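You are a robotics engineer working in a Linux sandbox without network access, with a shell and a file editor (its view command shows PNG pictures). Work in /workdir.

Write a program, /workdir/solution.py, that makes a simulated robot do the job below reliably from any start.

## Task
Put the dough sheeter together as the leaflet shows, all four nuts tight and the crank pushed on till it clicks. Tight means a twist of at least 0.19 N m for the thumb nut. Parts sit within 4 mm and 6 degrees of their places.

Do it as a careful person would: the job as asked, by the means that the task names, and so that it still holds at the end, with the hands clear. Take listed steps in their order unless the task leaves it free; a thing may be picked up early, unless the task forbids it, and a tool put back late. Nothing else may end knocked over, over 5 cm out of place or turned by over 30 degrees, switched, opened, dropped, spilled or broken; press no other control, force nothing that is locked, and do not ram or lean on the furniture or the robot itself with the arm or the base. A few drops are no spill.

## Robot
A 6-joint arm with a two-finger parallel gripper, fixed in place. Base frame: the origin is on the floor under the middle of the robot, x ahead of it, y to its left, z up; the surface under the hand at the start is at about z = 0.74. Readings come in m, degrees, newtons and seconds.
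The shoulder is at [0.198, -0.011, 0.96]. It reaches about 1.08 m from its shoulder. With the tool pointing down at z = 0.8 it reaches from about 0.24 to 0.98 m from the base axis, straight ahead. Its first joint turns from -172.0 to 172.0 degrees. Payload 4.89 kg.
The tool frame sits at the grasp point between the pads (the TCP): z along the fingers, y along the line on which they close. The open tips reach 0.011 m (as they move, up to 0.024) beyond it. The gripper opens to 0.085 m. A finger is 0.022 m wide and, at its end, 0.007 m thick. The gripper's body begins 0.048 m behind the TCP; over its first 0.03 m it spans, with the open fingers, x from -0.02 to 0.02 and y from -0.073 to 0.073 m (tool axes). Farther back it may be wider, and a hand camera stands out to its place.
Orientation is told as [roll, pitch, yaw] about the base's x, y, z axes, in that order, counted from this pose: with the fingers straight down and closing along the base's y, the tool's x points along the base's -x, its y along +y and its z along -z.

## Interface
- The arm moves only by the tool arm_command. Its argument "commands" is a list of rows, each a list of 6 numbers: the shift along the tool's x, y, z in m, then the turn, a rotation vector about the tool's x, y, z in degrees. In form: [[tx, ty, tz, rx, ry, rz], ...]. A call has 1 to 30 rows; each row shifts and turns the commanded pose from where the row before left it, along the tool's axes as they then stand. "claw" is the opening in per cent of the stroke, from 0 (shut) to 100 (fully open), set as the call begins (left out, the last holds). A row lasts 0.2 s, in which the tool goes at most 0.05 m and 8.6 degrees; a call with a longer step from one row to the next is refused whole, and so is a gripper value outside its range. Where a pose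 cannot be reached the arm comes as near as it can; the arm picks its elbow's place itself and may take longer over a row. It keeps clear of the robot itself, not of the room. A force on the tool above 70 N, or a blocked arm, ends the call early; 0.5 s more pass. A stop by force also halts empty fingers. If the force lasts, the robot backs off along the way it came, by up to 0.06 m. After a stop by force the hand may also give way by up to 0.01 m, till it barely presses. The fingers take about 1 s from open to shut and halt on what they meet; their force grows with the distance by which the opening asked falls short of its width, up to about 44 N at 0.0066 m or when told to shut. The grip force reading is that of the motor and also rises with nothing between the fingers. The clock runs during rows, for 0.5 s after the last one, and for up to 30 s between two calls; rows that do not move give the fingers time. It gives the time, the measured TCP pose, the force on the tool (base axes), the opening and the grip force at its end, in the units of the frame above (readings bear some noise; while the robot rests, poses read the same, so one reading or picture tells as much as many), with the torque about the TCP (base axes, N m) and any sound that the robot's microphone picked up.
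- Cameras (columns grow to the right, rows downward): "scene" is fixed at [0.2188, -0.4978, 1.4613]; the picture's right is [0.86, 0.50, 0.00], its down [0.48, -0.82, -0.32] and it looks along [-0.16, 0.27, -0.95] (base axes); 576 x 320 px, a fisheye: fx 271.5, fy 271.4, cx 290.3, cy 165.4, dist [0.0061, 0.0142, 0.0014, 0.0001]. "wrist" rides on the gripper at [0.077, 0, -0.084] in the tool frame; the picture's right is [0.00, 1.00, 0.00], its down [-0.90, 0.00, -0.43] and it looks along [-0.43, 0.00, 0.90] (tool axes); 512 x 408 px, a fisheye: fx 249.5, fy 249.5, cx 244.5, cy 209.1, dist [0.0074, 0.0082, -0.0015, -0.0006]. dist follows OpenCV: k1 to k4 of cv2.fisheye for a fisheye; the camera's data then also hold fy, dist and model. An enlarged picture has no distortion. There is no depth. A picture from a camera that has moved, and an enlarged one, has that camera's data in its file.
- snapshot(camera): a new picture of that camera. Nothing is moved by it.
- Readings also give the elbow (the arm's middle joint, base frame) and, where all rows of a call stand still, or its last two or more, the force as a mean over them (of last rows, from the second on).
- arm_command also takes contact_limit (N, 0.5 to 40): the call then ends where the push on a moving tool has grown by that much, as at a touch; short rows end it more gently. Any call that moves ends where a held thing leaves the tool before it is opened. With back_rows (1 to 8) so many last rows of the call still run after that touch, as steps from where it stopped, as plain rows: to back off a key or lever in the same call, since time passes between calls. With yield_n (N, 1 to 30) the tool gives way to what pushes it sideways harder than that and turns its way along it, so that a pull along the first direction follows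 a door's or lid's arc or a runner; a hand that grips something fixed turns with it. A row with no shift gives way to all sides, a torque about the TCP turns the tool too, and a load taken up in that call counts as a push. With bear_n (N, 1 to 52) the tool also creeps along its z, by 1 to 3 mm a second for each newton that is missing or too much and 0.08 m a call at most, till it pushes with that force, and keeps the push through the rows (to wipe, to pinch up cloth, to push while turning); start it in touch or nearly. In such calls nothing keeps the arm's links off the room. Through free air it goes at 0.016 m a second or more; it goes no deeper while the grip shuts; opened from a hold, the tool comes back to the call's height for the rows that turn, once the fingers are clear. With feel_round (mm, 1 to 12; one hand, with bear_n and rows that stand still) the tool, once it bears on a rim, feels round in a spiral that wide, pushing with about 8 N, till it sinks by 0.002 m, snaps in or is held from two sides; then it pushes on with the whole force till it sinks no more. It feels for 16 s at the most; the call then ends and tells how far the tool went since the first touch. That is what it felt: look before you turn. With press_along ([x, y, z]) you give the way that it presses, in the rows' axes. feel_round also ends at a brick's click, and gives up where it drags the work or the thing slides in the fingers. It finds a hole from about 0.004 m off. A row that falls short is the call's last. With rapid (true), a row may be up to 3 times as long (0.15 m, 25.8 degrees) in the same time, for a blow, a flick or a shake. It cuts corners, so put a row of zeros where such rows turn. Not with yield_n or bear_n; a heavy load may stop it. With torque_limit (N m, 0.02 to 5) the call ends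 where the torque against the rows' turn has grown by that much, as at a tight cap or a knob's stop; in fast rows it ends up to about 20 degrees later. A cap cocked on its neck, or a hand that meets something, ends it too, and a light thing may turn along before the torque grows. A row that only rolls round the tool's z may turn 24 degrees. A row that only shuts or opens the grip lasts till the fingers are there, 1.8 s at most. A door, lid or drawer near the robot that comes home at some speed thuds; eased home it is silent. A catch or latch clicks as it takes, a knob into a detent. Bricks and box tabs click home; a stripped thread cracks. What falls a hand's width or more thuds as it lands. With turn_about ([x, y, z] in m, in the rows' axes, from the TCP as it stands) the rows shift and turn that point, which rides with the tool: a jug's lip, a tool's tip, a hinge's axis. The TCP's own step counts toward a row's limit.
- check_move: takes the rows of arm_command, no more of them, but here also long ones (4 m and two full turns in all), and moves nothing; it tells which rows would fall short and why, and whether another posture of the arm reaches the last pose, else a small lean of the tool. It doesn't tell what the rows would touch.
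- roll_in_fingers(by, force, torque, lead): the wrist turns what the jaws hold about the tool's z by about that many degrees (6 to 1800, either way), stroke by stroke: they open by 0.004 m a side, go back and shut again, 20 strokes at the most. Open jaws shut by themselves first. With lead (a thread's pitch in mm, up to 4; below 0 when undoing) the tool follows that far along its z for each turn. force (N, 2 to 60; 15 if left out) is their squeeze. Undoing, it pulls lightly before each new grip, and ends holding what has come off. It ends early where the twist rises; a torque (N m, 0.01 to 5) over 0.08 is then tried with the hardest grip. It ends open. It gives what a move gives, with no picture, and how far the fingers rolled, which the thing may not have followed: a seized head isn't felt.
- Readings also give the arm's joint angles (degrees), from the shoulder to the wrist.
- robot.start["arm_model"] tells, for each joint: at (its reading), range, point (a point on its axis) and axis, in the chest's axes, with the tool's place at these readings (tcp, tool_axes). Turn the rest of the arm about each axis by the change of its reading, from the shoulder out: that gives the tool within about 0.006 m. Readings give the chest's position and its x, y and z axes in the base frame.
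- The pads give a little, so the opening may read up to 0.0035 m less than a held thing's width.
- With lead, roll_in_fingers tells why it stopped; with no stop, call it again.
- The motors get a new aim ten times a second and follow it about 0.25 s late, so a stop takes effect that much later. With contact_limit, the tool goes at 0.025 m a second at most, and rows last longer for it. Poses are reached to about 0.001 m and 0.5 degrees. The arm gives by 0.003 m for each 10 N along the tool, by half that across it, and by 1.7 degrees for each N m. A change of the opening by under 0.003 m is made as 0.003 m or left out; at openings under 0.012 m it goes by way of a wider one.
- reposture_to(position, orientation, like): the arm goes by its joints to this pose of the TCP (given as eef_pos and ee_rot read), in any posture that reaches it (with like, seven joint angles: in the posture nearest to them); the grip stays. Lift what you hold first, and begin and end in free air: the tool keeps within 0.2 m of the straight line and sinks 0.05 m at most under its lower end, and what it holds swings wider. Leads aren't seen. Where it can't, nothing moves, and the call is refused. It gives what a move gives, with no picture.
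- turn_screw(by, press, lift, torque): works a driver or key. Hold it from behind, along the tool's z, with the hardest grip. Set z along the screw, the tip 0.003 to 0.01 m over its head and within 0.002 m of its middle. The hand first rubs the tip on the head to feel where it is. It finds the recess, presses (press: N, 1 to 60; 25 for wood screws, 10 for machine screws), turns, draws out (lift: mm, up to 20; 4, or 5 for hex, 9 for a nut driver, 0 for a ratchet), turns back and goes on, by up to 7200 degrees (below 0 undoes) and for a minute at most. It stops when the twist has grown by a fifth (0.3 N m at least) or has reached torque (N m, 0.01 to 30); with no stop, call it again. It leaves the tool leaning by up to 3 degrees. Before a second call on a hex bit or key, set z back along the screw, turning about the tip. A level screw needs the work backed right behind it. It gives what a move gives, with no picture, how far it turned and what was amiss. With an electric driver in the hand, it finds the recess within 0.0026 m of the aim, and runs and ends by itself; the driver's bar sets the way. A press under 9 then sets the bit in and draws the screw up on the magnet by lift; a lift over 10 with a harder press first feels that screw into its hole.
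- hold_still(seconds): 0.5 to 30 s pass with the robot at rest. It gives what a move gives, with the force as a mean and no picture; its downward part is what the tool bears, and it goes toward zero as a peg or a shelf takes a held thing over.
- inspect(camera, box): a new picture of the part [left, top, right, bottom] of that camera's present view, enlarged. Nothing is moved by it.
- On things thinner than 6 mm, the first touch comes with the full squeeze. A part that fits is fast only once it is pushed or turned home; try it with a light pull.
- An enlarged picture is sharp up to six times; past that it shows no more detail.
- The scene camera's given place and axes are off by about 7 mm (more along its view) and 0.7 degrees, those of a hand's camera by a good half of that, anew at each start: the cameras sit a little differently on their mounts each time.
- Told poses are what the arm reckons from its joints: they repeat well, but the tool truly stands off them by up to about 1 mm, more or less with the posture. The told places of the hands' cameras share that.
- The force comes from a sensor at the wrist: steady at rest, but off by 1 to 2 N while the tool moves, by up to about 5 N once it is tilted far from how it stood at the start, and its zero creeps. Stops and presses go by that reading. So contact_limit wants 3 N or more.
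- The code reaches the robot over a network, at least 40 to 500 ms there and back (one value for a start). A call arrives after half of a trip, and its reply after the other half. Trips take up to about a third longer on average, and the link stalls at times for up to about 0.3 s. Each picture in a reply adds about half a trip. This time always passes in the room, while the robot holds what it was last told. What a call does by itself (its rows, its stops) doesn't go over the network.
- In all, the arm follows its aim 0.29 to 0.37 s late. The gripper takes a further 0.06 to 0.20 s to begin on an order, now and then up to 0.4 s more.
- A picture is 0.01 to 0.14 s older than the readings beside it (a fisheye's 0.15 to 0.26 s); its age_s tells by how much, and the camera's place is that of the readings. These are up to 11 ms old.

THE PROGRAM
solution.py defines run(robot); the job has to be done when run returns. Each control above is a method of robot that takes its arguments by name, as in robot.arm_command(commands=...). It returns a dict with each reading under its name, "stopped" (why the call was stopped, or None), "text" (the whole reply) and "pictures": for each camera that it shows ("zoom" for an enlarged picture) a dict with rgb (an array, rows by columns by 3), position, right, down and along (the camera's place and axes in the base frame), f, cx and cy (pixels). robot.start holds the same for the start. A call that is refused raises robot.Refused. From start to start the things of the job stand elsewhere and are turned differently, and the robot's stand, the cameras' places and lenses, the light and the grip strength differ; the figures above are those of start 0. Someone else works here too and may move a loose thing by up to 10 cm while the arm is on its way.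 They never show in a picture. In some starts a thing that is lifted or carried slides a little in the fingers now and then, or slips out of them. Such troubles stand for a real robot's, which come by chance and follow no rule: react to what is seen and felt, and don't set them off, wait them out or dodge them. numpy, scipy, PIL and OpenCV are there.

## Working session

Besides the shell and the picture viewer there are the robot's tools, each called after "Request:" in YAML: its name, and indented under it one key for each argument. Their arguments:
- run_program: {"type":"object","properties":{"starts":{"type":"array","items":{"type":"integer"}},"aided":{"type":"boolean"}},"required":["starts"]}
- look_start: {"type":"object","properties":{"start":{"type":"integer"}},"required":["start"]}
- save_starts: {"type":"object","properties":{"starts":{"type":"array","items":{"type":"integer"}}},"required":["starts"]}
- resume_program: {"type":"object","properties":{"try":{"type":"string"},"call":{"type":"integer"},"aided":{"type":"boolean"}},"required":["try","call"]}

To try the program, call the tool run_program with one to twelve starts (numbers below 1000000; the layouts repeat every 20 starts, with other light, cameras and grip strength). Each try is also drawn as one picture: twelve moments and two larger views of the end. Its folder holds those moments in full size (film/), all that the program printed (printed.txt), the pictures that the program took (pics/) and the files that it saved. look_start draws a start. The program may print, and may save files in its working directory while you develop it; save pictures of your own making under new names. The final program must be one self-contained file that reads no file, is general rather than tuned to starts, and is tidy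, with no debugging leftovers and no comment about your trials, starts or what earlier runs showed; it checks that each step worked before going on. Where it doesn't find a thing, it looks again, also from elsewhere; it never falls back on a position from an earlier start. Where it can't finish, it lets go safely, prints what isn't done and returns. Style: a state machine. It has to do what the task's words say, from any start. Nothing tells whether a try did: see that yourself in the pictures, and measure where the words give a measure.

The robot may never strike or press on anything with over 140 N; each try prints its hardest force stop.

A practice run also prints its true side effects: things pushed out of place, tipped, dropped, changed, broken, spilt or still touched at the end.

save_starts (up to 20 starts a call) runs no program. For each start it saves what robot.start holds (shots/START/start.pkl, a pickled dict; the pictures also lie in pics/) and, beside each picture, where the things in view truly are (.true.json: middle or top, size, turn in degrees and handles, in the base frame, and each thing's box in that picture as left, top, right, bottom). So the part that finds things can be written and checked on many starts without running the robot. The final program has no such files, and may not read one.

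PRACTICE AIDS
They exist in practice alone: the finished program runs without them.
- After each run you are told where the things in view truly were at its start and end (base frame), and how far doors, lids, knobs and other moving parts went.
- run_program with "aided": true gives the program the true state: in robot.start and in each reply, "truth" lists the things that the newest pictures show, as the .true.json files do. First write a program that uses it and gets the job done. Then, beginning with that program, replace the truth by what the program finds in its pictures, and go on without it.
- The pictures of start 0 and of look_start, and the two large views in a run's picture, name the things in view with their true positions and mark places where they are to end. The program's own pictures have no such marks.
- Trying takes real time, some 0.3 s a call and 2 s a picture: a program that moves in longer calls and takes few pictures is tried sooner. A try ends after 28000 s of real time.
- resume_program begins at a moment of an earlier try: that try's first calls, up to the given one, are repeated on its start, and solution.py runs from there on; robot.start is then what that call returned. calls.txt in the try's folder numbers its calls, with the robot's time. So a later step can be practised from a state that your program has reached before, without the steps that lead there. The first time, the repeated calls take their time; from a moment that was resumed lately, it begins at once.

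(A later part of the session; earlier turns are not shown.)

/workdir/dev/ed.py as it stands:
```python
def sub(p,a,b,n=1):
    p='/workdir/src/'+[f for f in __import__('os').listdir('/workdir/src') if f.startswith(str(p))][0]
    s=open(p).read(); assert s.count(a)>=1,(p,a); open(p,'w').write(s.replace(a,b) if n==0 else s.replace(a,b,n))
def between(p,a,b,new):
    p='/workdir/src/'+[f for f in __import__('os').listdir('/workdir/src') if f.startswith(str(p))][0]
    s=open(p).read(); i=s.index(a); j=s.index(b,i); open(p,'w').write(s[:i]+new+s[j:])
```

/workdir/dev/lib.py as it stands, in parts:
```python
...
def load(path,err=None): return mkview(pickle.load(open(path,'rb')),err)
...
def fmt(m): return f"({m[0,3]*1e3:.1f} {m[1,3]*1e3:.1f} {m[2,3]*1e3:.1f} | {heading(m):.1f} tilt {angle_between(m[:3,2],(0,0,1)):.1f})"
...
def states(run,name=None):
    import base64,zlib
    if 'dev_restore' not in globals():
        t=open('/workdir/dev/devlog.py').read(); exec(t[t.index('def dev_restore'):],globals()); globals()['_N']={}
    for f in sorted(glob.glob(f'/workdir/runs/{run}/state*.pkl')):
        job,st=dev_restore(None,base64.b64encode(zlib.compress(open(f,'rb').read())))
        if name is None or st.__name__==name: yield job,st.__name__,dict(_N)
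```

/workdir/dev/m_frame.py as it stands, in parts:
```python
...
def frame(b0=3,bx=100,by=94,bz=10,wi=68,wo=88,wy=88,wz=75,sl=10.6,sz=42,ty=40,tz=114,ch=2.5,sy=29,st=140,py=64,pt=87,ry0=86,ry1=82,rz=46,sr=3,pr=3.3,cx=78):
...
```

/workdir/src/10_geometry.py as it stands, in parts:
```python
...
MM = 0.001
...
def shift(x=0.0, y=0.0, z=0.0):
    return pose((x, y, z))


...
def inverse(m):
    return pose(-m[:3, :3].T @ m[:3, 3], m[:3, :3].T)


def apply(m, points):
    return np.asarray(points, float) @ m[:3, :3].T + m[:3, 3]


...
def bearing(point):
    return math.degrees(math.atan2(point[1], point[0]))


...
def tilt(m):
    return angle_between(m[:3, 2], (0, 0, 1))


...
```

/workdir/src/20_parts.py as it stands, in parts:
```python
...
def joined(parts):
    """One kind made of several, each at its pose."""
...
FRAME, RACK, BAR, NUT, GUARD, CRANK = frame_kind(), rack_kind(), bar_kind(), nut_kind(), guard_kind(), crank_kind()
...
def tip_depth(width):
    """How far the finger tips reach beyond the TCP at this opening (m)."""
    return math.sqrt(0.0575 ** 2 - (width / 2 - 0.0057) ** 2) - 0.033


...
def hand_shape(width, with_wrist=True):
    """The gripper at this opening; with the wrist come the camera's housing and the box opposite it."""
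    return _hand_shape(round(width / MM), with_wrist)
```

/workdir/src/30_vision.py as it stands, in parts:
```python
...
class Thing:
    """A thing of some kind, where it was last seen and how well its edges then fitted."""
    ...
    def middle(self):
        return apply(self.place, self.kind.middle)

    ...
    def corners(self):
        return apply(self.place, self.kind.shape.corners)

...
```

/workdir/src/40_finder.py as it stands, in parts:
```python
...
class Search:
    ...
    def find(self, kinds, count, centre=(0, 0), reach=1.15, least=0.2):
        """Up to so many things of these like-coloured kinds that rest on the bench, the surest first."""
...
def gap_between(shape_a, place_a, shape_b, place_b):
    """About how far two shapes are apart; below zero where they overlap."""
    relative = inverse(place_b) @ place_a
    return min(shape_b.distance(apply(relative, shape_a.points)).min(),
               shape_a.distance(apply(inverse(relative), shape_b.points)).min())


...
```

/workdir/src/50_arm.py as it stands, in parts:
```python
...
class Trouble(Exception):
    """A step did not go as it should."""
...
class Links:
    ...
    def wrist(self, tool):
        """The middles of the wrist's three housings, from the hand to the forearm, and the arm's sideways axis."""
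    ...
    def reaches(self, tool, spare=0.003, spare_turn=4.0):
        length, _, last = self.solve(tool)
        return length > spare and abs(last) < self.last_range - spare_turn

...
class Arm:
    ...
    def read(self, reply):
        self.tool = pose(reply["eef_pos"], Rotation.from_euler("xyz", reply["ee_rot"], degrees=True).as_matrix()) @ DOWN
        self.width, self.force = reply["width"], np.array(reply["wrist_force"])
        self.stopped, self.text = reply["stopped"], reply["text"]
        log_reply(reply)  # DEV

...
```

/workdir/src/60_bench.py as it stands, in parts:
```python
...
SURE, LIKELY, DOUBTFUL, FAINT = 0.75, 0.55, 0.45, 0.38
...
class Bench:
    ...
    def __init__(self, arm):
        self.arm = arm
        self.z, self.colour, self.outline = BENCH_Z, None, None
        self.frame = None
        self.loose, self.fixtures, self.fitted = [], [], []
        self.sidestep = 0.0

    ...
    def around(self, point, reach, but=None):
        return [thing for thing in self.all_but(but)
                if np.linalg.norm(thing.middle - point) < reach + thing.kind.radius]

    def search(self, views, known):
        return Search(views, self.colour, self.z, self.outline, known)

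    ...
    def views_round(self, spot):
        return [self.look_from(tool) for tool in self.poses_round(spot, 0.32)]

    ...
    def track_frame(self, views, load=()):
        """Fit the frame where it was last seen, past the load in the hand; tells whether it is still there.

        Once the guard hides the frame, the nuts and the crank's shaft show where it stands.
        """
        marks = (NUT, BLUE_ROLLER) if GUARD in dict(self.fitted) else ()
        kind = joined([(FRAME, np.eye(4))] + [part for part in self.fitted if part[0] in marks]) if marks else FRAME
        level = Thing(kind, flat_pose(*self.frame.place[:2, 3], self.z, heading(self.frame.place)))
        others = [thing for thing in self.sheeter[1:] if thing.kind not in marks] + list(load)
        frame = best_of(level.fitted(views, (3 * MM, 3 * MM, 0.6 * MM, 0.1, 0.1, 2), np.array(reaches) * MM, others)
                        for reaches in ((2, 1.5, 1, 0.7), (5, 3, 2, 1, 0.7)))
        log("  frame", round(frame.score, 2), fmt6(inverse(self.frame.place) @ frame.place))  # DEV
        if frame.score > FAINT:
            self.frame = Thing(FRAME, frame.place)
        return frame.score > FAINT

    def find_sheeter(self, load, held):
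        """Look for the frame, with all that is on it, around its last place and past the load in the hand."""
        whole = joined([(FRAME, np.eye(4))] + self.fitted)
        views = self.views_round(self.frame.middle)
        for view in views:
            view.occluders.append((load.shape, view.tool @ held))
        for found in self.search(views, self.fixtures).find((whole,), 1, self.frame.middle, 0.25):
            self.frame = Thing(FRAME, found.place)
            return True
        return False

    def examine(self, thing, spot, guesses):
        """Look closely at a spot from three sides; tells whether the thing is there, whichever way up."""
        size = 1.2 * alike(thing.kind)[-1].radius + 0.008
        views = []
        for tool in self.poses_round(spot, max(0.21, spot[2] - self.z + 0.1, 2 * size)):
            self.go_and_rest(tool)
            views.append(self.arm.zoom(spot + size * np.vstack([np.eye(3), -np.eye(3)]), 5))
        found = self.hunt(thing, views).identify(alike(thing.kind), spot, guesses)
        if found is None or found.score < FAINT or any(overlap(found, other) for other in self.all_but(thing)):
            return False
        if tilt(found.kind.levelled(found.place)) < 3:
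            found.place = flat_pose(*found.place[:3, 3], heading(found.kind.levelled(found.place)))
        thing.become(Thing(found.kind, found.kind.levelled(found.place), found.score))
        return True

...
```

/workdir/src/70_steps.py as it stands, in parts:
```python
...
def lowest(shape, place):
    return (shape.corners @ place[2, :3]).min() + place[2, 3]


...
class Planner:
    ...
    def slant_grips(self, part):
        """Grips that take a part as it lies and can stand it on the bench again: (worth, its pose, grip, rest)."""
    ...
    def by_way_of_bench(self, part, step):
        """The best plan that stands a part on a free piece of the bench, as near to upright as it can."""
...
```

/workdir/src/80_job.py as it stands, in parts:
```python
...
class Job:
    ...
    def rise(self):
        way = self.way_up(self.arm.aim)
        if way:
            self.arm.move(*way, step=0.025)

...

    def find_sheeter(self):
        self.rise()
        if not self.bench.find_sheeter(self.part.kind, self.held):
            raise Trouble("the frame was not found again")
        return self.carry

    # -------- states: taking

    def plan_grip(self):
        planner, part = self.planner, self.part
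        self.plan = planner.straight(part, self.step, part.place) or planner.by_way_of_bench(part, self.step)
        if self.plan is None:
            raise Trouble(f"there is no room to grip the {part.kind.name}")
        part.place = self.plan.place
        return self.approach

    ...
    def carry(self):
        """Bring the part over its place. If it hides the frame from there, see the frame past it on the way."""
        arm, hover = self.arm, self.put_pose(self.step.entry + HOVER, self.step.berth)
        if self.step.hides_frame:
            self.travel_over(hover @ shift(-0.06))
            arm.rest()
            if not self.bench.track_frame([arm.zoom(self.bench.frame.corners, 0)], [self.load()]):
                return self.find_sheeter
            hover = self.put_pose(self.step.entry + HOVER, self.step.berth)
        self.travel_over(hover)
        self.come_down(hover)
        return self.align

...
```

```bash
cd /workdir && cat src/50_arm.py src/90_run.py dev/lib.py dev/devlog.py dev/x5.py
```

```text
# ---------------------------------------------------------------- the arm

DOWN = pose(rot=np.diag([-1.0, 1.0, -1.0]))
FULL_WIDTH = 0.085
STILL = [0.0] * 6
FREE_SWING = -104.0  # with the first joint beyond this angle the forearm can meet the robot's own body


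class Trouble(Exception):
    """A step did not go as it should."""


def tool_pose(position, yaw, pitch=0.0):
    return shift(*position) @ turn("z", yaw) @ turn("y", pitch) @ DOWN


def raised(m, height):
    return shift(z=height) @ m


def claw_for(width):
    return float(np.clip(100 * width / FULL_WIDTH, 0, 100))


def slant(tool):
    return 180 - tilt(tool)


class Links:
    """The arm's measures, enough to tell what it reaches and how far its first and last joints then stand."""

    def __init__(self, start):
        model = start["arm_model"]
        points, axes = np.array(model["point"]) + start["chest position"], np.array(model["axis"])
        tcp, tool_axes = np.array(model["tcp"]) + start["chest position"], np.array(model["tool_axes"]).T
        side = axes[1]
        self.base = np.r_[points[0, :2], points[1, 2]]
        self.hand = (tcp - points[5]) @ tool_axes[:, 2]
        wrist = tcp - self.hand * tool_axes[:, 2]
        self.offset = (wrist - self.base) @ side
        self.knuckle = np.linalg.norm(np.cross(wrist - points[4], side))
        self.length = sum(np.linalg.norm(np.cross(points[i] - points[j], side)) for i, j in ((1, 3), (3, 4)))
        self.last_range = model["range"][6][1]

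    def wrist(self, tool):
        """The middles of the wrist's three housings, from the hand to the forearm, and the arm's sideways axis."""
        last = tool[:3, 3] - self.hand * tool[:3, 2]
        away = (last - self.base)[:2]
        first = math.atan2(away[1], away[0]) - math.asin(min(self.offset / np.linalg.norm(away), 1))
        side = np.array([-math.sin(first), math.cos(first), 0])
        outward = np.cross(tool[:3, 2], side)
        second = last - self.knuckle * outward / np.linalg.norm(outward)
        return np.array([last, second, second - self.offset * side]), side

    def solve(self, tool):
        """The arm's spare length (m) and the angles of its first and last joints at this tool pose."""
        housings, side = self.wrist(tool)
        last = math.atan2(-side @ tool[:3, 0], side @ tool[:3, 1])
        return self.length - np.linalg.norm(housings[2] - self.base), bearing((side[1], -side[0])), -math.degrees(last)

    def reaches(self, tool, spare=0.003, spare_turn=4.0):
        length, _, last = self.solve(tool)
        return length > spare and abs(last) < self.last_range - spare_turn

    def drawn_in(self, tool, spare=0.012):
        """The pose, moved toward the base as far as it takes to reach it."""
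        for _ in range(6):
            lack = spare - self.solve(tool)[0]
            if lack <= 0:
                break
            inward = (self.base - tool[:3, 3]) * (1, 1, 0)
            tool = shift(*inward / np.linalg.norm(inward) * (lack + MM)) @ tool
        return tool

    def at_ease(self, tool):
        """The nearest pose that is well within reach and clear of the robot's body."""
        swing = turn("z", max(FREE_SWING - self.solve(tool)[1], 0))
        return self.drawn_in(pose(self.base + apply(swing, tool[:3, 3] - self.base), tool[:3, :3]))

    def leaned_in(self, tool, spare=0.006):
        """The pose, leaned about the finger tips toward the base as far as it takes to reach it."""
        tips, lack = apply(tool, (0, 0, 0.02)), max(spare - self.solve(tool)[0], 0)
        axis = np.cross(tips - self.base, (0, 0, 1))
        lean = Rotation.from_rotvec(axis / np.linalg.norm(axis) * lack / self.hand).as_matrix()
        return pose(tips, lean) @ shift(*-tips) @ tool


class Arm:
    """The robot's controls in terms of poses. `aim` is the pose last asked for, `tool` the one last measured."""

    def __init__(self, robot):
        self.robot = robot
        self.links = Links(robot.start)
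        self.mount_error = np.eye(4)
        self.read(robot.start)
        self.aim = self.tool
        self.lens = View(robot.start["pictures"]["wrist"], self.tool, self.width, self.mount_error)
        self.mount = inverse(self.tool) @ self.lens.told

    def read(self, reply):
        self.tool = pose(reply["eef_pos"], Rotation.from_euler("xyz", reply["ee_rot"], degrees=True).as_matrix()) @ DOWN
        self.width, self.force = reply["width"], np.array(reply["wrist_force"])
        self.stopped, self.text = reply["stopped"], reply["text"]
        log_reply(reply)  # DEV

    def command(self, rows, **options):
        for first in range(0, len(rows), 30):
            log("  cmd", len(rows[first:first + 30]), np.sum(rows[first:first + 30], 0) * (1e3, 1e3, 1e3, 1, 1, 1), options)  # DEV
            self.read(self.robot.arm_command(commands=rows[first:first + 30], **options))
            if self.stopped:
                self.aim = self.tool
                return False
        return True

    def rows_between(self, start, goal, step, turn_step=8.0):
        """Rows along a straight line that start and end gently and keep the last joint within its range."""
        (_, first0, last0), (_, first1, last1) = self.links.solve(start), self.links.solve(goal)
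        spin = (first1 - first0) - (last1 - last0)
        rest = untwist(inverse(turn("z", spin) @ start) @ goal)[3:]
        way = goal[:3, 3] - start[:3, 3]
        size = max(np.linalg.norm(way) / step, (abs(spin) + np.linalg.norm(rest)) / turn_step)
        count = math.ceil(size) + (2 if size > 1.5 else 0) or 1
        paces = np.minimum(np.minimum(np.arange(1, count + 1), np.arange(count, 0, -1)) * 0.5, 1.0)
        rows, before = [], start
        for part in np.cumsum(paces) / paces.sum():
            now = turn("z", spin * part) @ start @ twist(np.r_[0, 0, 0, rest * part])
            now[:3, 3] = start[:3, 3] + way * part
            rows.append(untwist(inverse(before) @ now).tolist())
            before = now
        return rows

    def rows_through(self, goals, *steps):
        return [row for start, goal in zip((self.aim, *goals), goals) for row in self.rows_between(start, goal, *steps)]

    def can_move(self, *goals):
        """Whether the arm would get through the poses, as the robot itself reckons."""
        return "would fall short" not in self.robot.check_move(commands=self.rows_through(goals, 0.3, 45))["text"]

    def try_move(self, *goals, step=0.04, **options):
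        """Go through the poses; tells whether the arm got to the end without being stopped."""
        rows = self.rows_through(goals, step)
        self.aim = goals[-1]
        return self.command(rows, **options)

    def move(self, *goals, **options):
        """Go through the poses in free air. What is then left to the aim shows how far the two have drifted apart."""
        if not self.try_move(*goals, **options):
            raise Trouble("the arm was stopped: " + self.stopped)
        error = untwist(inverse(self.aim) @ self.tool)
        off = max(np.linalg.norm(error[:3]) / MM, np.linalg.norm(error[3:]) / 0.7)
        log("  off", error * (1e3, 1e3, 1e3, 1, 1, 1))  # DEV
        self.aim = self.aim @ twist(error * (1.0 if off > 1.5 else 0.3))
        if off > 12:
            raise Trouble("the arm fell short of a pose")
        return off

    def move_exactly(self, goal, **options):
        if self.move(goal, **options) > 1.1:
            self.move(goal)

    def feel_round(self, way, force):
        """Bear on what is ahead along this way (base axes), and feel round for a hole."""
        self.command([STILL] * 3, bear_n=force, feel_round=4, press_along=list(map(float, way @ self.tool[:3, :3])))
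        self.aim = self.tool

    def rest(self, seconds=0.5):
        self.read(self.robot.hold_still(seconds=seconds))

    def roll(self, degrees, pitch, torque):
        """Turn what is between the fingers down a thread; tells whether the torque was reached."""
        self.read(self.robot.roll_in_fingers(by=degrees, lead=pitch / MM, torque=torque))
        self.aim = self.tool
        return "rose to the torque" in self.text

    def set_width(self, width, rows=3):
        self.command([STILL] * rows, claw=claw_for(width))

    def _view(self, picture):
        self.tool = camera_pose(picture) @ inverse(self.mount)
        log_picture(picture, self)  # DEV
        return View(picture, self.tool, self.width, self.mount_error)

    def snapshot(self):
        return self._view(self.robot.snapshot(camera="wrist")["pictures"]["wrist"])

    def zoom(self, points, margin=12):
        """An enlarged picture of these points."""
        lens = self.lens
        pixels = np.clip(lens.pixels(apply(inverse(self.tool @ self.mount @ self.mount_error), points)), 0, lens.size)
        half = np.clip(np.ptp(pixels, axis=0).max() / 2 + margin, 45, 170)
        middle = np.clip((pixels.min(0) + pixels.max(0)) / 2, half, lens.size - half)
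        part = [int(round(edge)) for edge in np.r_[middle - half, middle + half]]
        return self._view(self.robot.inspect(camera="wrist", box=part)["pictures"]["zoom"])


def run(robot):
    Job(robot).run()
import glob,pickle,sys,os,json,time
for f in sorted(glob.glob('/workdir/src/[0-8]*.py')):
    exec(compile(open(f).read(),f,'exec'),globals())
MOUNT0 = pose((0.0768, 0, -0.0845), Rotation.from_matrix(np.array([[0, -0.9028, -0.43], [1, 0, 0], [0, -0.43, 0.9028]])).as_matrix())
def mkview(p,err=None,width=0.085):
    v=View(p,np.eye(4),p.get('width',width),np.eye(4) if err is None else err); v.tool=p['tool'] if 'tool' in p else v.told@inverse(MOUNT0); v.occluders=[(v.occluders[0][0],v.tool)]; return v
def load(path,err=None): return mkview(pickle.load(open(path,'rb')),err)
def overlay(view,items,scale=1,col=(0,255,0)):
    im=cv2.resize(view.rgb[...,::-1],None,fx=scale,fy=scale,interpolation=cv2.INTER_CUBIC).copy()
    for shape,P in items:
        idx,px,n=edges_in_view(view,shape,inverse(view.camera)@P)
        for p in (px+0.5)*scale-0.5: cv2.circle(im,(int(round(p[0]*16)),int(round(p[1]*16))),10,col,-1,cv2.LINE_AA,4)
    return im
def grid(ims,cols):
    h=max(i.shape[0] for i in ims); w=max(i.shape[1] for i in ims)
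    ims=[cv2.copyMakeBorder(i,0,h-i.shape[0],0,w-i.shape[1],0) for i in ims]
    while len(ims)%cols: ims.append(np.zeros_like(ims[0]))
    return np.vstack([np.hstack(ims[i:i+cols]) for i in range(0,len(ims),cols)])
def verts(build,d):
    s,r=build(**d); return np.vstack(list(s)+list(r))*MM
def fit_dims(views,build,dims,P,sig,reaches,free=None,spacing=2.0,viewsig=0.4*MM,camsig=None,err=None):
    """joint fit of pose, dims, per view offsets and (optionally) the mount"""
    dims=dict(dims); keys=[k for k in dims if free is None or k in free]
    err=np.zeros(6) if err is None else err.copy(); off=np.zeros((len(views),3)); d0=dict(dims); pp=np.zeros(6)
    for reach in reaches:
        sh=Shape(*build(**dims),spacing=spacing); V0=verts(build,dims); dV=[(verts(build,{**dims,k:dims[k]+0.05})-V0)/0.05 for k in keys]
        nk=len(keys); N=12+nk+3*len(views); tr=[]
        def loc(pp,err,off,k): return inverse(shift(*off[k])@views[k].told@twist(err))@P@twist(pp)
        for k,v in enumerate(views):
            M=loc(pp,err,off,k); v.camera=shift(*off[k])@v.told@twist(err)
            idx,px,n=edges_in_view(v,sh,M); pts=sh.points[idx]; sc=v.focal[0]/np.linalg.norm(apply(M,pts),axis=1).mean()
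            span=max(reach*sc,2.5); o,s=edge_steps(v,px,n,span); J=np.zeros((len(idx),N))
            f=lambda M_,p_: ((v.pixels(apply(M_,p_))-px)*n).sum(1)/sc
            for i in range(6):
                e=np.zeros(6); e[i]=1e-5 if i<3 else 1e-3
                J[:,i]=f(loc(pp+e,err,off,k),pts)/e[i]; J[:,6+i]=f(loc(pp,err+e,off,k),pts)/e[i]
            a,b,t=sh.ends[idx].T; a=a.astype(int); b=b.astype(int)
            for i in range(nk): J[:,12+i]=f(M,pts+0.01*(dV[i][a]*(1-t[:,None])+dV[i][b]*t[:,None]))/0.01
            for i in range(3):
                o2=off.copy(); o2[k,i]+=1e-5; J[:,12+nk+3*k+i]=f(loc(pp,err,o2,k),pts)/1e-5
            tr.append((o/sc,trust(s),J,sh.weights[idx],span/sc))
        S=np.r_[np.maximum(sig,1e-9),camsig if camsig is not None else [1e-9]*6,[3.0]*nk,[viewsig]*3*len(views)]
        cur=np.r_[pp,err if camsig is not None else np.zeros(6),[dims[k]-d0[k] for k in keys],off.ravel()]
        st=np.zeros(N)
        for nar in (0.6,0.45,0.35,0.3):
            H=np.eye(N); g=-cur/S; h=t_=0
            for o,t,J,w,span in tr:
                J=J*S; L=t*np.exp(-0.5*((o-(J@st)[:,None])/(span*nar))**2); r=np.arange(len(L)); b=L.argmax(1)
                W=J*(w*L[r,b]/(0.4*MM)**2)[:,None]; H+=W.T@J; g+=W.T@o[r,b]; h+=w@np.minimum(L[r,b]/0.7,1); t_+=w.sum()
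            st=np.linalg.solve(H,g)
        st*=S; pp+=st[:6]; err+=st[6:12]; off+=st[12+nk:].reshape(-1,3)
        for i,k in enumerate(keys): dims[k]+=st[12+i]
    for k,v in enumerate(views): v.camera=shift(*off[k])@v.told@twist(err)
    return P@twist(pp),dims,err,off,h/t_
np.set_printoptions(precision=4,suppress=True,linewidth=160)
def log(*a): pass
def fmt(m): return f"({m[0,3]*1e3:.1f} {m[1,3]*1e3:.1f} {m[2,3]*1e3:.1f} | {heading(m):.1f} tilt {angle_between(m[:3,2],(0,0,1)):.1f})"
def fmt6(m): return str((untwist(m) * (1e3, 1e3, 1e3, 1, 1, 1)).round(2))
def vload(run,n,err=None):
    p=pickle.load(open(f'/workdir/runs/{run}/v{n:03d}.pkl','rb')); return mkview(p,p['err'] if err is None else err)
def states(run,name=None):
    import base64,zlib
    if 'dev_restore' not in globals():
        t=open('/workdir/dev/devlog.py').read(); exec(t[t.index('def dev_restore'):],globals()); globals()['_N']={}
    for f in sorted(glob.glob(f'/workdir/runs/{run}/state*.pkl')):
        job,st=dev_restore(None,base64.b64encode(zlib.compress(open(f,'rb').read())))
        if name is None or st.__name__==name: yield job,st.__name__,dict(_N)


import pickle, time
np.set_printoptions(precision=2, suppress=True, linewidth=200)
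_LOG = open("log.txt", "w")
_N = dict(pic=0, call=0)
def log(*a):
    print(*a, file=_LOG, flush=True)
def log_reply(r):
    extra = [l for l in r["text"].split("\n") if not l.startswith(("time_s", "eef_pos", "ee_rot", "wrist_force", "moment", "width", "grasp_force", "joint", "elbow", "chest", "truth"))]
    log(f"   #{_N['call']} t={r['time_s']}", r["eef_pos"], r["ee_rot"], "F", r["wrist_force"], "M", r["moment"], "w", r["width"], r["grasp_force"], "q6", r["joint angles"][-1], *extra)
    _N["call"] += 1
    _guard()
class _Abort(BaseException): pass
_T0 = time.time()
def _guard():
    if _N["call"] > 1300 or _N["pic"] > 300 or time.time() - _T0 > 4200: raise _Abort("development limit")
def log_picture(pic, arm):
    pickle.dump(dict(pic, tool=arm.tool, width=arm.width, err=arm.mount_error), open(f"v{_N['pic']:03d}.pkl", "wb"))
    log(f"  #{_N['call']} picture", _N["pic"]); _N["pic"] += 1; _N["call"] += 1; _guard()
def fmt(m):
    return f"({m[0,3]*1e3:.1f} {m[1,3]*1e3:.1f} {m[2,3]*1e3:.1f} | {heading(m):.1f} tilt {angle_between(m[:3,2],(0,0,1)):.1f})"
def fmt6(m):
    return str(untwist(m) * (1e3, 1e3, 1e3, 1, 1, 1))
def dev_state(job, state):
    kinds = {k.name: k for k in globals().values() if isinstance(k, Kind)}
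    class P(pickle.Pickler):
        def persistent_id(self, o):
            if o is job.arm.robot: return ("robot", 0)
            if isinstance(o, Kind) and o.name in kinds: return ("kind", o.name)
            if isinstance(o, Step) and o in STEPS: return ("step", STEPS.index(o))
            if isinstance(o, (Thing, Plan, Grip)): return ("obj", (id(o), type(o).__name__, dict(vars(o))))
    d = dict(job={k: v for k, v in vars(job).items() if k not in ("arm", "bench", "planner") and not callable(v)}, bench={k: v for k, v in vars(job.bench).items() if k != "arm"},
             arm={k: v for k, v in vars(job.arm).items() if k not in ("robot", "lens", "links")}, links=vars(job.arm.links),
             lens={k: v for k, v in vars(job.arm.lens).items() if k in ("focal", "centre", "dist", "size")}, state=state.__name__, N=dict(_N))
    try: P(open(f"state{_N['call'] - 1:04d}.pkl", "wb")).dump(d)
    except Exception as e: log("no state", e)
def dev_restore(robot, data):
    import base64, io, zlib
    path = io.BytesIO(zlib.decompress(base64.b64decode(data)))
    job = Job.__new__(Job); job.arm = Arm.__new__(Arm); job.arm.robot = robot; job.bench = Bench(job.arm)
    job.arm.links = Links.__new__(Links); job.planner = Planner(job.bench); job.arm.lens = View.__new__(View)
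    kinds = {k.name: k for k in globals().values() if isinstance(k, Kind)}; things = {}
    class U(pickle.Unpickler):
        def persistent_load(self, p):
            t, v = p
            if t == "kind": return kinds[v]
            if t == "step": return STEPS[v]
            if t == "obj":
                if v[0] not in things: c = globals()[v[1]]; things[v[0]] = c.__new__(c); vars(things[v[0]]).update(v[2])
                return things[v[0]]
    d = U(path).load()
    vars(job).update(d["job"]); vars(job.bench).update(d["bench"]); vars(job.arm).update(d["arm"])
    vars(job.arm.links).update(d["links"]); vars(job.arm.lens).update(d["lens"]); _N.update(d["N"])
    return job, getattr(job, d["state"])
def run(robot):
    """fault harness: drops without assembly, or assembly with a wrong belief of the frame's place"""
    import random, zlib
    rnd = random.Random(zlib.crc32(repr(robot.start["eef_pos"]).encode()))
    class Dropper(Job):
        dropped = set(); parts = []
        def choose_part(self):
            if STEPS.index(self.step) not in self.dropped:
                kept = [t for t in self.bench.loose if any(t is p for p in self.parts)]
                self.bench.loose = [t for t in self.bench.loose if not any(t is p for p in kept)]
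                nxt = Job.choose_part(self); self.bench.loose += kept
                return nxt
            return Job.choose_part(self)
        def carry(self):
            i = STEPS.index(self.step)
            if i not in self.dropped:
                self.dropped.add(i)
                h = rnd.uniform(0.04, 0.13)
                log("  INJECT drop", self.step.kind.name, round(h, 3))
                self.arm.move(self.arm.links.drawn_in(raised(self.arm.aim, h)), step=0.035)
                d = rnd.uniform(0, 6.28)
                self.arm.try_move(self.arm.links.drawn_in(shift(0.008 * math.cos(d), 0.008 * math.sin(d), 0.02) @ self.arm.aim @ twist([0, 0, 0, rnd.gauss(0, 4), rnd.gauss(0, 4), 0])), step=0.035, claw=100.0)
                self.arm.rest(1.5)
                raise Trouble("the held thing left the tool")
            self.see_held()
            log("  RECOVERED", self.step.kind.name)
            self.set_down(); self.rise()
            return self.complete
        def complete(self):
            self.todo.pop(0); self.parts.append(self.part)
            self.part, self.planner.failed = None, []
            self.setbacks = self.misses = self.states = 0
            return self.choose_part if self.todo and _N["call"] < 1000 and _N["pic"] < 260 else None
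        def give_up(self):
            log("  GAVE UP", self.step.kind.name); print("gave up", self.step.kind.name)
            if self.held is not None and self.holding(): self.set_down()
            self.held = None; self.rise()
            self.setbacks = self.states = 0
            nxt = self.complete()
            if nxt: self.run(nxt)
    class Shifted(Job):
        done = set()
        def carry(self):
            i = STEPS.index(self.step)
            if i in (1, 2, 6, 8, 12, 14, 15) and i not in self.done:
                self.done.add(i); d = rnd.uniform(0, 6.28); r = rnd.uniform(0.01, 0.09)
                log("  INJECT shift", self.step.kind.name, round(r, 3), fmt(self.bench.frame.place))
                self.bench.frame = Thing(FRAME, shift(r * math.cos(d), r * math.sin(d)) @ self.bench.frame.place @ turn("z", rnd.gauss(0, 8)))
            return Job.carry(self)
    if MODE(robot):
        job = Shifted(robot); job.todo = [STEPS[i] for i in (0, 1, 2, 3, 4, 5, 6, 7, 8, 12, 13, 14, 15)]
    else:
        globals()["MOST_SETBACKS"] = 4
        job = Dropper(robot); job.todo = [STEPS[i] for i in (0, 3, 6, 8, 12, 14, 15, 2, 5, 4, 9, 13)]
    job.run()
def MODE(robot):
    p = robot.start["eef_pos"]
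    return any(abs(p[0] - x) < 0.001 and abs(p[1] - y) < 0.001 for x, y in ((0.4559, -0.1116), (0.56, 0.0268), (0.1601, -0.435)))
```

```bash
cd /workdir && cat dev/show.py && python3 dev/show.py 027_start15 520 3 35 36 37 38 39 40 && grep -n "INJECT\|guess sheeter\|TROUBLE\|^== " runs/027_start15/log.txt | head -60
```

```text
exec(open('/workdir/dev/lib.py').read())
run=sys.argv[1]; size=int(sys.argv[2]); cols=int(sys.argv[3]); ims=[]
for n in sys.argv[4:]:
    im=pickle.load(open(f'/workdir/runs/{run}/v{int(n):03d}.pkl','rb'))['rgb'][...,::-1]; k=size/max(im.shape[:2])
    im=cv2.resize(im,None,fx=k,fy=k,interpolation=cv2.INTER_AREA); cv2.putText(im,n,(4,16),0,.55,(0,255,255),1,cv2.LINE_AA); ims.append(im)
cv2.imwrite('/workdir/pics/m.png',grid(ims,cols))
2:== get_bearings short block call 0
109:== choose_part short block call 39
110:== plan_grip short block call 39
112:== approach short block call 39
125:== pick short block call 45
135:== carry short block call 48
142:== align short block call 50
152:== insert short block call 54
155:== check_depth short block call 55
159:== check_part short block call 56
166:== complete short block call 59
167:== choose_part short block call 59
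168:== plan_grip short block call 59
170:== approach short block call 59
183:== pick short block call 65
193:== carry short block call 68
194:  INJECT shift short block 0.041 (638.3 -406.2 739.7 | 45.2 tilt 0.1)
201:== align short block call 70
208:== find_sheeter short block call 73
224:  guess sheeter 0.65 0.66 (637.9 -406.1 739.9 | 45.2 tilt 0.0)
225:== carry short block call 83
232:== align short block call 85
242:== insert short block call 89
245:== check_depth short block call 90
249:== check_part short block call 91
256:== complete short block call 94
257:== choose_part white roller call 94
258:== plan_grip white roller call 94
261:== approach white roller call 94
276:== pick white roller call 100
286:== carry white roller call 103
287:  INJECT shift white roller 0.075 (637.8 -406.5 739.5 | 45.0 tilt 0.1)
296:== align white roller call 106
303:== find_sheeter white roller call 109
319:  TROUBLE the frame was not found again
320:== recover white roller call 119
322:== find_sheeter white roller call 120
335:  TROUBLE the frame was not found again
336:== recover white roller call 129
338:== set_down white roller call 130
352:== look_again white roller call 135
374:== plan_grip white roller call 146
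377:== approach white roller call 146
391:== pick white roller call 152
401:== carry white roller call 155
410:== align white roller call 158
417:== find_sheeter white roller call 161
433:  guess sheeter 0.32 0.13 (670.6 -391.1 739.9 | -138.8 tilt 0.0)
434:  TROUBLE the frame was not found again
435:== recover white roller call 171
437:== find_sheeter white roller call 172
450:  guess sheeter 0.34 0.32 (623.6 -421.1 739.9 | 45.7 tilt 0.0)
451:  TROUBLE the frame was not found again
452:== recover white roller call 181
454:== set_down white roller call 182
468:== look_again white roller call 187
490:== plan_grip white roller call 198
493:== approach white roller call 198
508:== pick white roller call 204
518:== carry white roller call 207
```

View /workdir/pics/m.png

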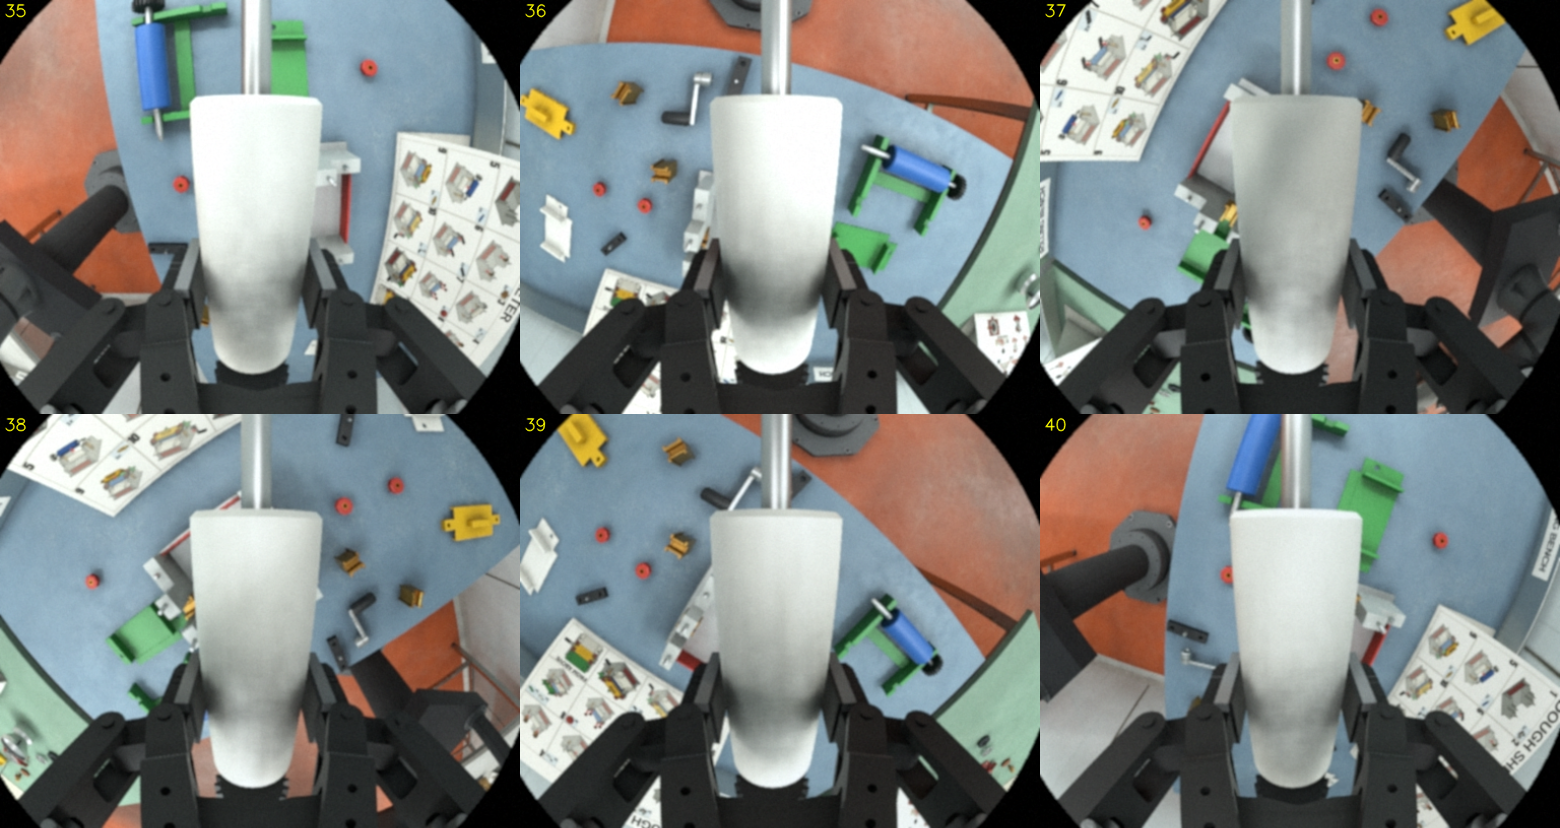

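```bash
cd /workdir && cat dev/ed.py && cat > /tmp/e1.py <<'EOF'
exec(open('/workdir/dev/ed.py').read())
between(60, '    def find_sheeter(self, load, held):', '    def examine(', '''    def find_sheeter(self):
        """Look for the frame, with all that is on it, around its last place."""
        views = self.views_round(self.frame.middle)
        whole = joined([(FRAME, np.eye(4))] + self.fitted)
        for found in self.search(views, self.fixtures).find((whole,), 1, self.frame.middle, 0.25):
            self.frame = Thing(FRAME, found.place)
        return self.track_frame(views)

''')
sub(60, '''        if frame.score > FAINT:
            self.frame = Thing(FRAME, frame.place)
        return frame.score > FAINT
''', '''        self.frame_in_doubt = frame.score < FAINT
        if not self.frame_in_doubt:
            self.frame = Thing(FRAME, frame.place)
        return not self.frame_in_doubt
''')
sub(60, '''        self.frame = None
''', '''        self.frame, self.frame_in_doubt = None, False
''')
sub(80, '''        if not self.bench.find_sheeter(self.part.kind, self.held):
            raise Trouble("the frame was not found again")
        return self.carry
''', '''        if not self.bench.find_sheeter():
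            raise Trouble("the frame was not found again")
        return self.plan_grip
''')
sub(80, '''        planner, part = self.planner, self.part
        self.plan = planner''', '''        planner, part = self.planner, self.part
        if self.bench.frame_in_doubt:
            return self.find_sheeter
        self.plan = planner''')
sub(80, '''[self.load()]):
                return self.find_sheeter
''', '''[self.load()]):
                return self.set_down
''')
sub(80, '''[self.load()]):
            return self.find_sheeter
''', '''[self.load()]):
            return self.set_down
''')
sub(80, '''            self.rise()
            return self.find_sheeter if self.plan.lay is None and self.setbacks % 2 else self.set_down
''', '''            self.bench.frame_in_doubt = self.plan.lay is None
            return self.set_down
''')
EOF
python3 /tmp/e1.py
cat > dev/t14.py <<'EOF'
exec(open('/workdir/dev/lib.py').read())
def log(*a): print(*a)
run,call=sys.argv[1],int(sys.argv[2])
for job,name,N in states(run,'plan_grip'):
    if N['call']-1!=call: continue
    job.arm.can_move=lambda *g: True
    pl,part,bench=job.planner,job.part,job.bench
    print(part.kind.name,fmt(part.place),part.place[:3,:3].round(2).tolist(),'low',(part.corners[:,2].min()-bench.z)*1e3,'r',np.linalg.norm(part.middle[:2]), bearing(part.middle))
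    for t in bench.around(part.middle,0.1,part): print('  near',t.kind.name,fmt(t.place),round(gap_between(*t.body,*part.body)*1e3))
    G=sorted(pl.slant_grips(part),key=lambda o:-o[0]); print(len(G))
    from collections import Counter
    C=Counter()
    for i,(worth,place,grip,rest) in enumerate(G):
        tool=place@grip.tool
        L=pl.links; h=L.wrist(tool)[0]
        why='reach' if not L.reaches(tool) else 'low' if lowest(hand_shape(grip.width),tool)<=bench.z+0.8*MM else 'hous' if h[:,2].min()<=bench.z+0.13 else 'near' if np.linalg.norm((h[0]-L.base)[:2])<=0.25 else None
        if not why:
            room,op=pl.room(tool,grip,grip.openings,part)
            why='room' if room<-0.5 else 'self' if gap_between(hand_shape(op),tool,part.kind.shape,place)<=0.5*MM else 'ok'
        C[(i<250,why,round(tilt(rest)),round(grip.width*1e3))]+=1
    for k in sorted(C): print('  ',k,C[k])
EOF
grep -n "^== plan_grip\|no room" runs/027_start10/log.txt | head -20; python3 dev/t14.py 027_start10 126;  python3 dev/t14.py 027_start1 100
```

```text
def sub(p,a,b,n=1):
    p='/workdir/src/'+[f for f in __import__('os').listdir('/workdir/src') if f.startswith(str(p))][0]
    s=open(p).read(); assert s.count(a)>=1,(p,a); open(p,'w').write(s.replace(a,b) if n==0 else s.replace(a,b,n))
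def between(p,a,b,new):
    p='/workdir/src/'+[f for f in __import__('os').listdir('/workdir/src') if f.startswith(str(p))][0]
    s=open(p).read(); i=s.index(a); j=s.index(b,i); open(p,'w').write(s[:i]+new+s[j:])
109:== plan_grip short block call 39
162:== plan_grip short block call 65
237:== plan_grip short block call 99
288:== plan_grip tall block call 117
364:== plan_grip tall block call 151
365:  TROUBLE there is no room to grip the tall block
403:== plan_grip tall block call 171
404:  TROUBLE there is no room to grip the tall block
442:== plan_grip tall block call 191
443:  TROUBLE there is no room to grip the tall block
481:== plan_grip tall block call 211
482:  TROUBLE there is no room to grip the tall block
485:== plan_grip clamp bar call 211
559:== plan_grip clamp bar call 245
610:== plan_grip thumb nut call 263
686:== plan_grip thumb nut call 297
752:== plan_grip thumb nut call 323
803:== plan_grip white dough table call 341
881:== plan_grip white dough table call 375
936:== plan_grip finger guard call 393
```

```bash
cd /workdir && for s in 1 9 10 17; do echo start $s; grep -B1 "no room" runs/027_start$s/log.txt | grep "==" | tr '\n' ';'; echo; done; python3 dev/t14.py 027_start10 151
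```

```text
start 1
== plan_grip tall block call 125;== plan_grip tall block call 145;== plan_grip tall block call 165;== plan_grip tall block call 185;
start 9
== plan_grip tall block call 847;== plan_grip tall block call 867;== plan_grip tall block call 887;== plan_grip tall block call 925;
start 10
== plan_grip tall block call 151;== plan_grip tall block call 171;== plan_grip tall block call 191;== plan_grip tall block call 211;== plan_grip tall block call 685;== plan_grip tall block call 705;== plan_grip tall block call 725;== plan_grip tall block call 745;
start 17
== plan_grip thumb nut call 311;== plan_grip thumb nut call 331;== plan_grip thumb nut call 351;== plan_grip thumb nut call 371;== plan_grip tall block call 973;== plan_grip tall block call 993;== plan_grip tall block call 1013;== plan_grip tall block call 1033;
```

```bash
cd /workdir && sed -i "s/states(run,'plan_grip')/states(run)/" dev/t14.py && for a in "10 151" "10 685" "1 125" "9 847" "17 973" "17 311"; do set -- $a; python3 dev/t14.py 027_start$1 $2; done
```

```text
tall block (524.2 -211.4 754.1 | -173.9 tilt 90.4) [[-0.01, 0.38, -0.92], [-0.0, 0.92, 0.38], [1.0, 0.0, -0.01]] low 0.4375254265270856 r 0.5417061404537957 -21.939218290367506
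  near frame (518.9 -400.0 739.6 | -135.1 tilt 0.0) 31
  near roller rest (646.6 -99.2 739.6 | -133.9 tilt 0.0) 54
  near blue roller (615.6 -69.9 770.6 | -134.2 tilt 0.0) 41
  near white roller (675.8 -128.1 770.6 | -134.0 tilt 0.0) 53
  near crank (434.5 -203.7 750.6 | -143.0 tilt 0.0) 30
0
tall block (449.5 -536.4 754.2 | -59.9 tilt 89.5) [[0.0, 0.86, 0.52], [-0.01, 0.52, -0.86], [-1.0, -0.0, 0.01]] low 0.8792904609341567 r 0.7230550831127679 -50.322803148061034
  near frame (518.9 -400.0 739.6 | -135.1 tilt 0.0) 27
  near leaflet (679.9 -555.2 739.6 | -134.1 tilt 0.0) 107
  near clamp bar (501.8 -629.2 739.6 | 40.2 tilt 0.0) 16
  near thumb nut (539.5 -563.2 739.6 | 0.0 tilt 0.0) 37
  near thumb nut (432.0 -594.1 739.6 | 0.0 tilt 0.0) 18
  near thumb nut (419.0 -524.6 741.0 | 13.8 tilt 1.1) 13
  near finger guard (365.0 -694.7 740.5 | -15.6 tilt 0.4) 76
0
tall block (278.5 -558.7 754.8 | 43.1 tilt 89.9) [[0.0, -0.16, -0.99], [0.0, 0.99, -0.16], [1.0, -0.0, 0.0]] low 1.1017716791067445 r 0.6177104980052724 -65.58424015364473
  near frame (441.4 -437.9 740.0 | -130.3 tilt 0.0) 63
  near white dough table (167.7 -637.9 740.0 | -131.3 tilt 0.0) 0
  near thumb nut (250.2 -489.4 740.0 | 0.0 tilt 0.0) 46
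0
tall block (329.1 -358.4 754.8 | 62.9 tilt 90.0) [[0.0, -0.75, 0.66], [0.0, -0.66, -0.75], [1.0, 0.0, 0.0]] low 1.1766658705888444 r 0.510047669191001 -47.504874854056524
  near frame (469.4 -470.2 739.9 | -135.1 tilt 0.0) 35
  near thumb nut (368.2 -319.8 741.1 | -36.2 tilt 2.1) 28
  near crank (304.3 -331.4 750.9 | -17.7 tilt 179.5) 1
0
tall block (447.6 -438.5 754.7 | -49.1 tilt 90.0) [[0.01, -0.65, -0.76], [-0.01, 0.76, -0.65], [1.0, 0.02, 0.0]] low 1.1106715163642367 r 0.625094361085629 -46.56311545081564
  near frame (587.9 -489.9 739.6 | -148.3 tilt 0.0) 8
0
thumb nut (800.3 -185.8 752.4 | 9.4 tilt 90.2) [[0.0, 0.16, 0.99], [0.0, -0.99, 0.16], [1.0, 0.0, -0.0]] low 0.0451646068314604 r 0.8298705980713478 -12.83599228914016
  near roller rest (750.1 -142.0 739.6 | -118.6 tilt 0.0) 35
  near blue roller (712.4 -122.2 770.6 | -118.6 tilt 0.0) 59
  near white roller (786.2 -162.4 770.6 | -118.4 tilt 0.0) 2
  near green dough table (946.8 -286.3 739.6 | -75.1 tilt 0.0) 51
306
   (False, 'hous', 90, 26) 18
   (False, 'reach', 90, 26) 28
   (False, 'room', 90, 26) 10
   (True, 'hous', 90, 26) 8
   (True, 'reach', 0, 26) 24
   (True, 'reach', 90, 26) 22
   (True, 'room', 0, 26) 8
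   (True, 'room', 90, 26) 188
```

```bash
cd /workdir && cat > /tmp/e2.py <<'EOF'
exec(open('/workdir/dev/ed.py').read())
between(70, '        self.patches = [np.array(list(itertools.product', 'def block_pinches', '''        self.points = np.array([p for b in boxes for p in itertools.product(*np.linspace(b.min(0), b.max(0), 7).T)]) * MM

    def hold(self, tool):
        """The share of the faces that lies under the pads."""
        x, _, z = apply(shift(z=-tip_depth(self.width)) @ inverse(tool), self.points).T
        return np.mean((np.abs(x) < 0.0105) & (z < -0.5 * MM) & (z > -0.036))


''')
EOF
python3 /tmp/e2.py
cat >> dev/t14.py <<'EOF'
    t=time.time(); P=pl.by_way_of_bench(part,job.step); print('plan',P is not None,round(time.time()-t,1))
EOF
for a in "10 151" "10 685" "1 125" "9 847" "17 973"; do set -- $a; python3 dev/t14.py 027_start$1 $2; done
```

```text
tall block (524.2 -211.4 754.1 | -173.9 tilt 90.4) [[-0.01, 0.38, -0.92], [-0.0, 0.92, 0.38], [1.0, 0.0, -0.01]] low 0.4375254265270856 r 0.5417061404537957 -21.939218290367506
  near frame (518.9 -400.0 739.6 | -135.1 tilt 0.0) 31
  near roller rest (646.6 -99.2 739.6 | -133.9 tilt 0.0) 54
  near blue roller (615.6 -69.9 770.6 | -134.2 tilt 0.0) 41
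  near white roller (675.8 -128.1 770.6 | -134.0 tilt 0.0) 53
  near crank (434.5 -203.7 750.6 | -143.0 tilt 0.0) 30
170
   (True, 'hous', 0, 27) 12
   (True, 'hous', 90, 27) 12
   (True, 'ok', 0, 27) 24
   (True, 'ok', 90, 27) 98
   (True, 'reach', 90, 27) 6
   (True, 'room', 90, 27) 18
  turnover -0.34 room 7.9 slant 20 False rest 0 w 0.0274
  turnover -0.34 room 7.9 slant 20 False rest 0 w 0.0274
  turnover -0.34 room 7.9 slant 20 False rest 0 w 0.0274
  turnover -0.34 room 7.9 slant 20 False rest 0 w 0.0274
  turnover -0.34 room 7.9 slant 20 False rest 0 w 0.0274
  turnover -0.34 room 7.9 slant 20 False rest 0 w 0.0274
plan False 0.9
tall block (449.5 -536.4 754.2 | -59.9 tilt 89.5) [[0.0, 0.86, 0.52], [-0.01, 0.52, -0.86], [-1.0, -0.0, 0.01]] low 0.8792904609341567 r 0.7230550831127679 -50.322803148061034
  near frame (518.9 -400.0 739.6 | -135.1 tilt 0.0) 27
  near leaflet (679.9 -555.2 739.6 | -134.1 tilt 0.0) 107
  near clamp bar (501.8 -629.2 739.6 | 40.2 tilt 0.0) 16
  near thumb nut (539.5 -563.2 739.6 | 0.0 tilt 0.0) 37
  near thumb nut (432.0 -594.1 739.6 | 0.0 tilt 0.0) 18
  near thumb nut (419.0 -524.6 741.0 | 13.8 tilt 1.1) 13
  near finger guard (365.0 -694.7 740.5 | -15.6 tilt 0.4) 76
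172
   (True, 'hous', 90, 27) 6
   (True, 'ok', 0, 27) 6
   (True, 'ok', 90, 27) 34
   (True, 'reach', 0, 27) 28
   (True, 'reach', 90, 27) 70
   (True, 'room', 0, 27) 4
   (True, 'room', 90, 27) 24
  grip 7.9 0.046 7.0
  turnover -0.47 room 1.0 slant 40 50 rest 0 w 0.0274
plan True 1.4
tall block (278.5 -558.7 754.8 | 43.1 tilt 89.9) [[0.0, -0.16, -0.99], [0.0, 0.99, -0.16], [1.0, -0.0, 0.0]] low 1.1017716791067445 r 0.6177104980052724 -65.58424015364473
  near frame (441.4 -437.9 740.0 | -130.3 tilt 0.0) 63
  near white dough table (167.7 -637.9 740.0 | -131.3 tilt 0.0) 0
  near thumb nut (250.2 -489.4 740.0 | 0.0 tilt 0.0) 46
172
   (True, 'ok', 0, 27) 36
   (True, 'ok', 90, 27) 102
   (True, 'room', 0, 27) 2
   (True, 'room', 90, 27) 32
  turnover -0.33 room 5.3 slant 20 False rest 0 w 0.0274
  turnover -0.33 room 6.3 slant 20 False rest 0 w 0.0274
  turnover -0.33 room 7.7 slant 20 False rest 0 w 0.0274
  turnover -0.33 room 5.3 slant 20 False rest 0 w 0.0274
  turnover -0.33 room 6.3 slant 20 False rest 0 w 0.0274
  turnover -0.33 room 7.7 slant 20 False rest 0 w 0.0274
plan False 1.2
tall block (329.1 -358.4 754.8 | 62.9 tilt 90.0) [[0.0, -0.75, 0.66], [0.0, -0.66, -0.75], [1.0, 0.0, 0.0]] low 1.1766658705888444 r 0.510047669191001 -47.504874854056524
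  near frame (469.4 -470.2 739.9 | -135.1 tilt 0.0) 35
  near thumb nut (368.2 -319.8 741.1 | -36.2 tilt 2.1) 28
  near crank (304.3 -331.4 750.9 | -17.7 tilt 179.5) 1
172
   (True, 'hous', 90, 27) 12
   (True, 'ok', 90, 27) 20
   (True, 'room', 0, 27) 38
   (True, 'room', 90, 27) 102
  turnover -1.76 room -1.0 slant 10 10 rest 90 w 0.0274
plan True 12.5
tall block (447.6 -438.5 754.7 | -49.1 tilt 90.0) [[0.01, -0.65, -0.76], [-0.01, 0.76, -0.65], [1.0, 0.02, 0.0]] low 1.1106715163642367 r 0.625094361085629 -46.56311545081564
  near frame (587.9 -489.9 739.6 | -148.3 tilt 0.0) 8
168
   (True, 'ok', 0, 27) 32
   (True, 'ok', 90, 27) 34
   (True, 'room', 0, 27) 4
   (True, 'room', 90, 27) 98
  turnover -0.33 room 3.4 slant 20 False rest 0 w 0.0274
  turnover -0.33 room 7.1 slant 20 False rest 0 w 0.0274
  turnover -0.33 room 3.4 slant 20 False rest 0 w 0.0274
  turnover -0.33 room 7.1 slant 20 False rest 0 w 0.0274
  grip 7.2 0.046 7.0
  turnover -0.39 room 4.6 slant 30 60 rest 0 w 0.0274
plan True 2.1
```

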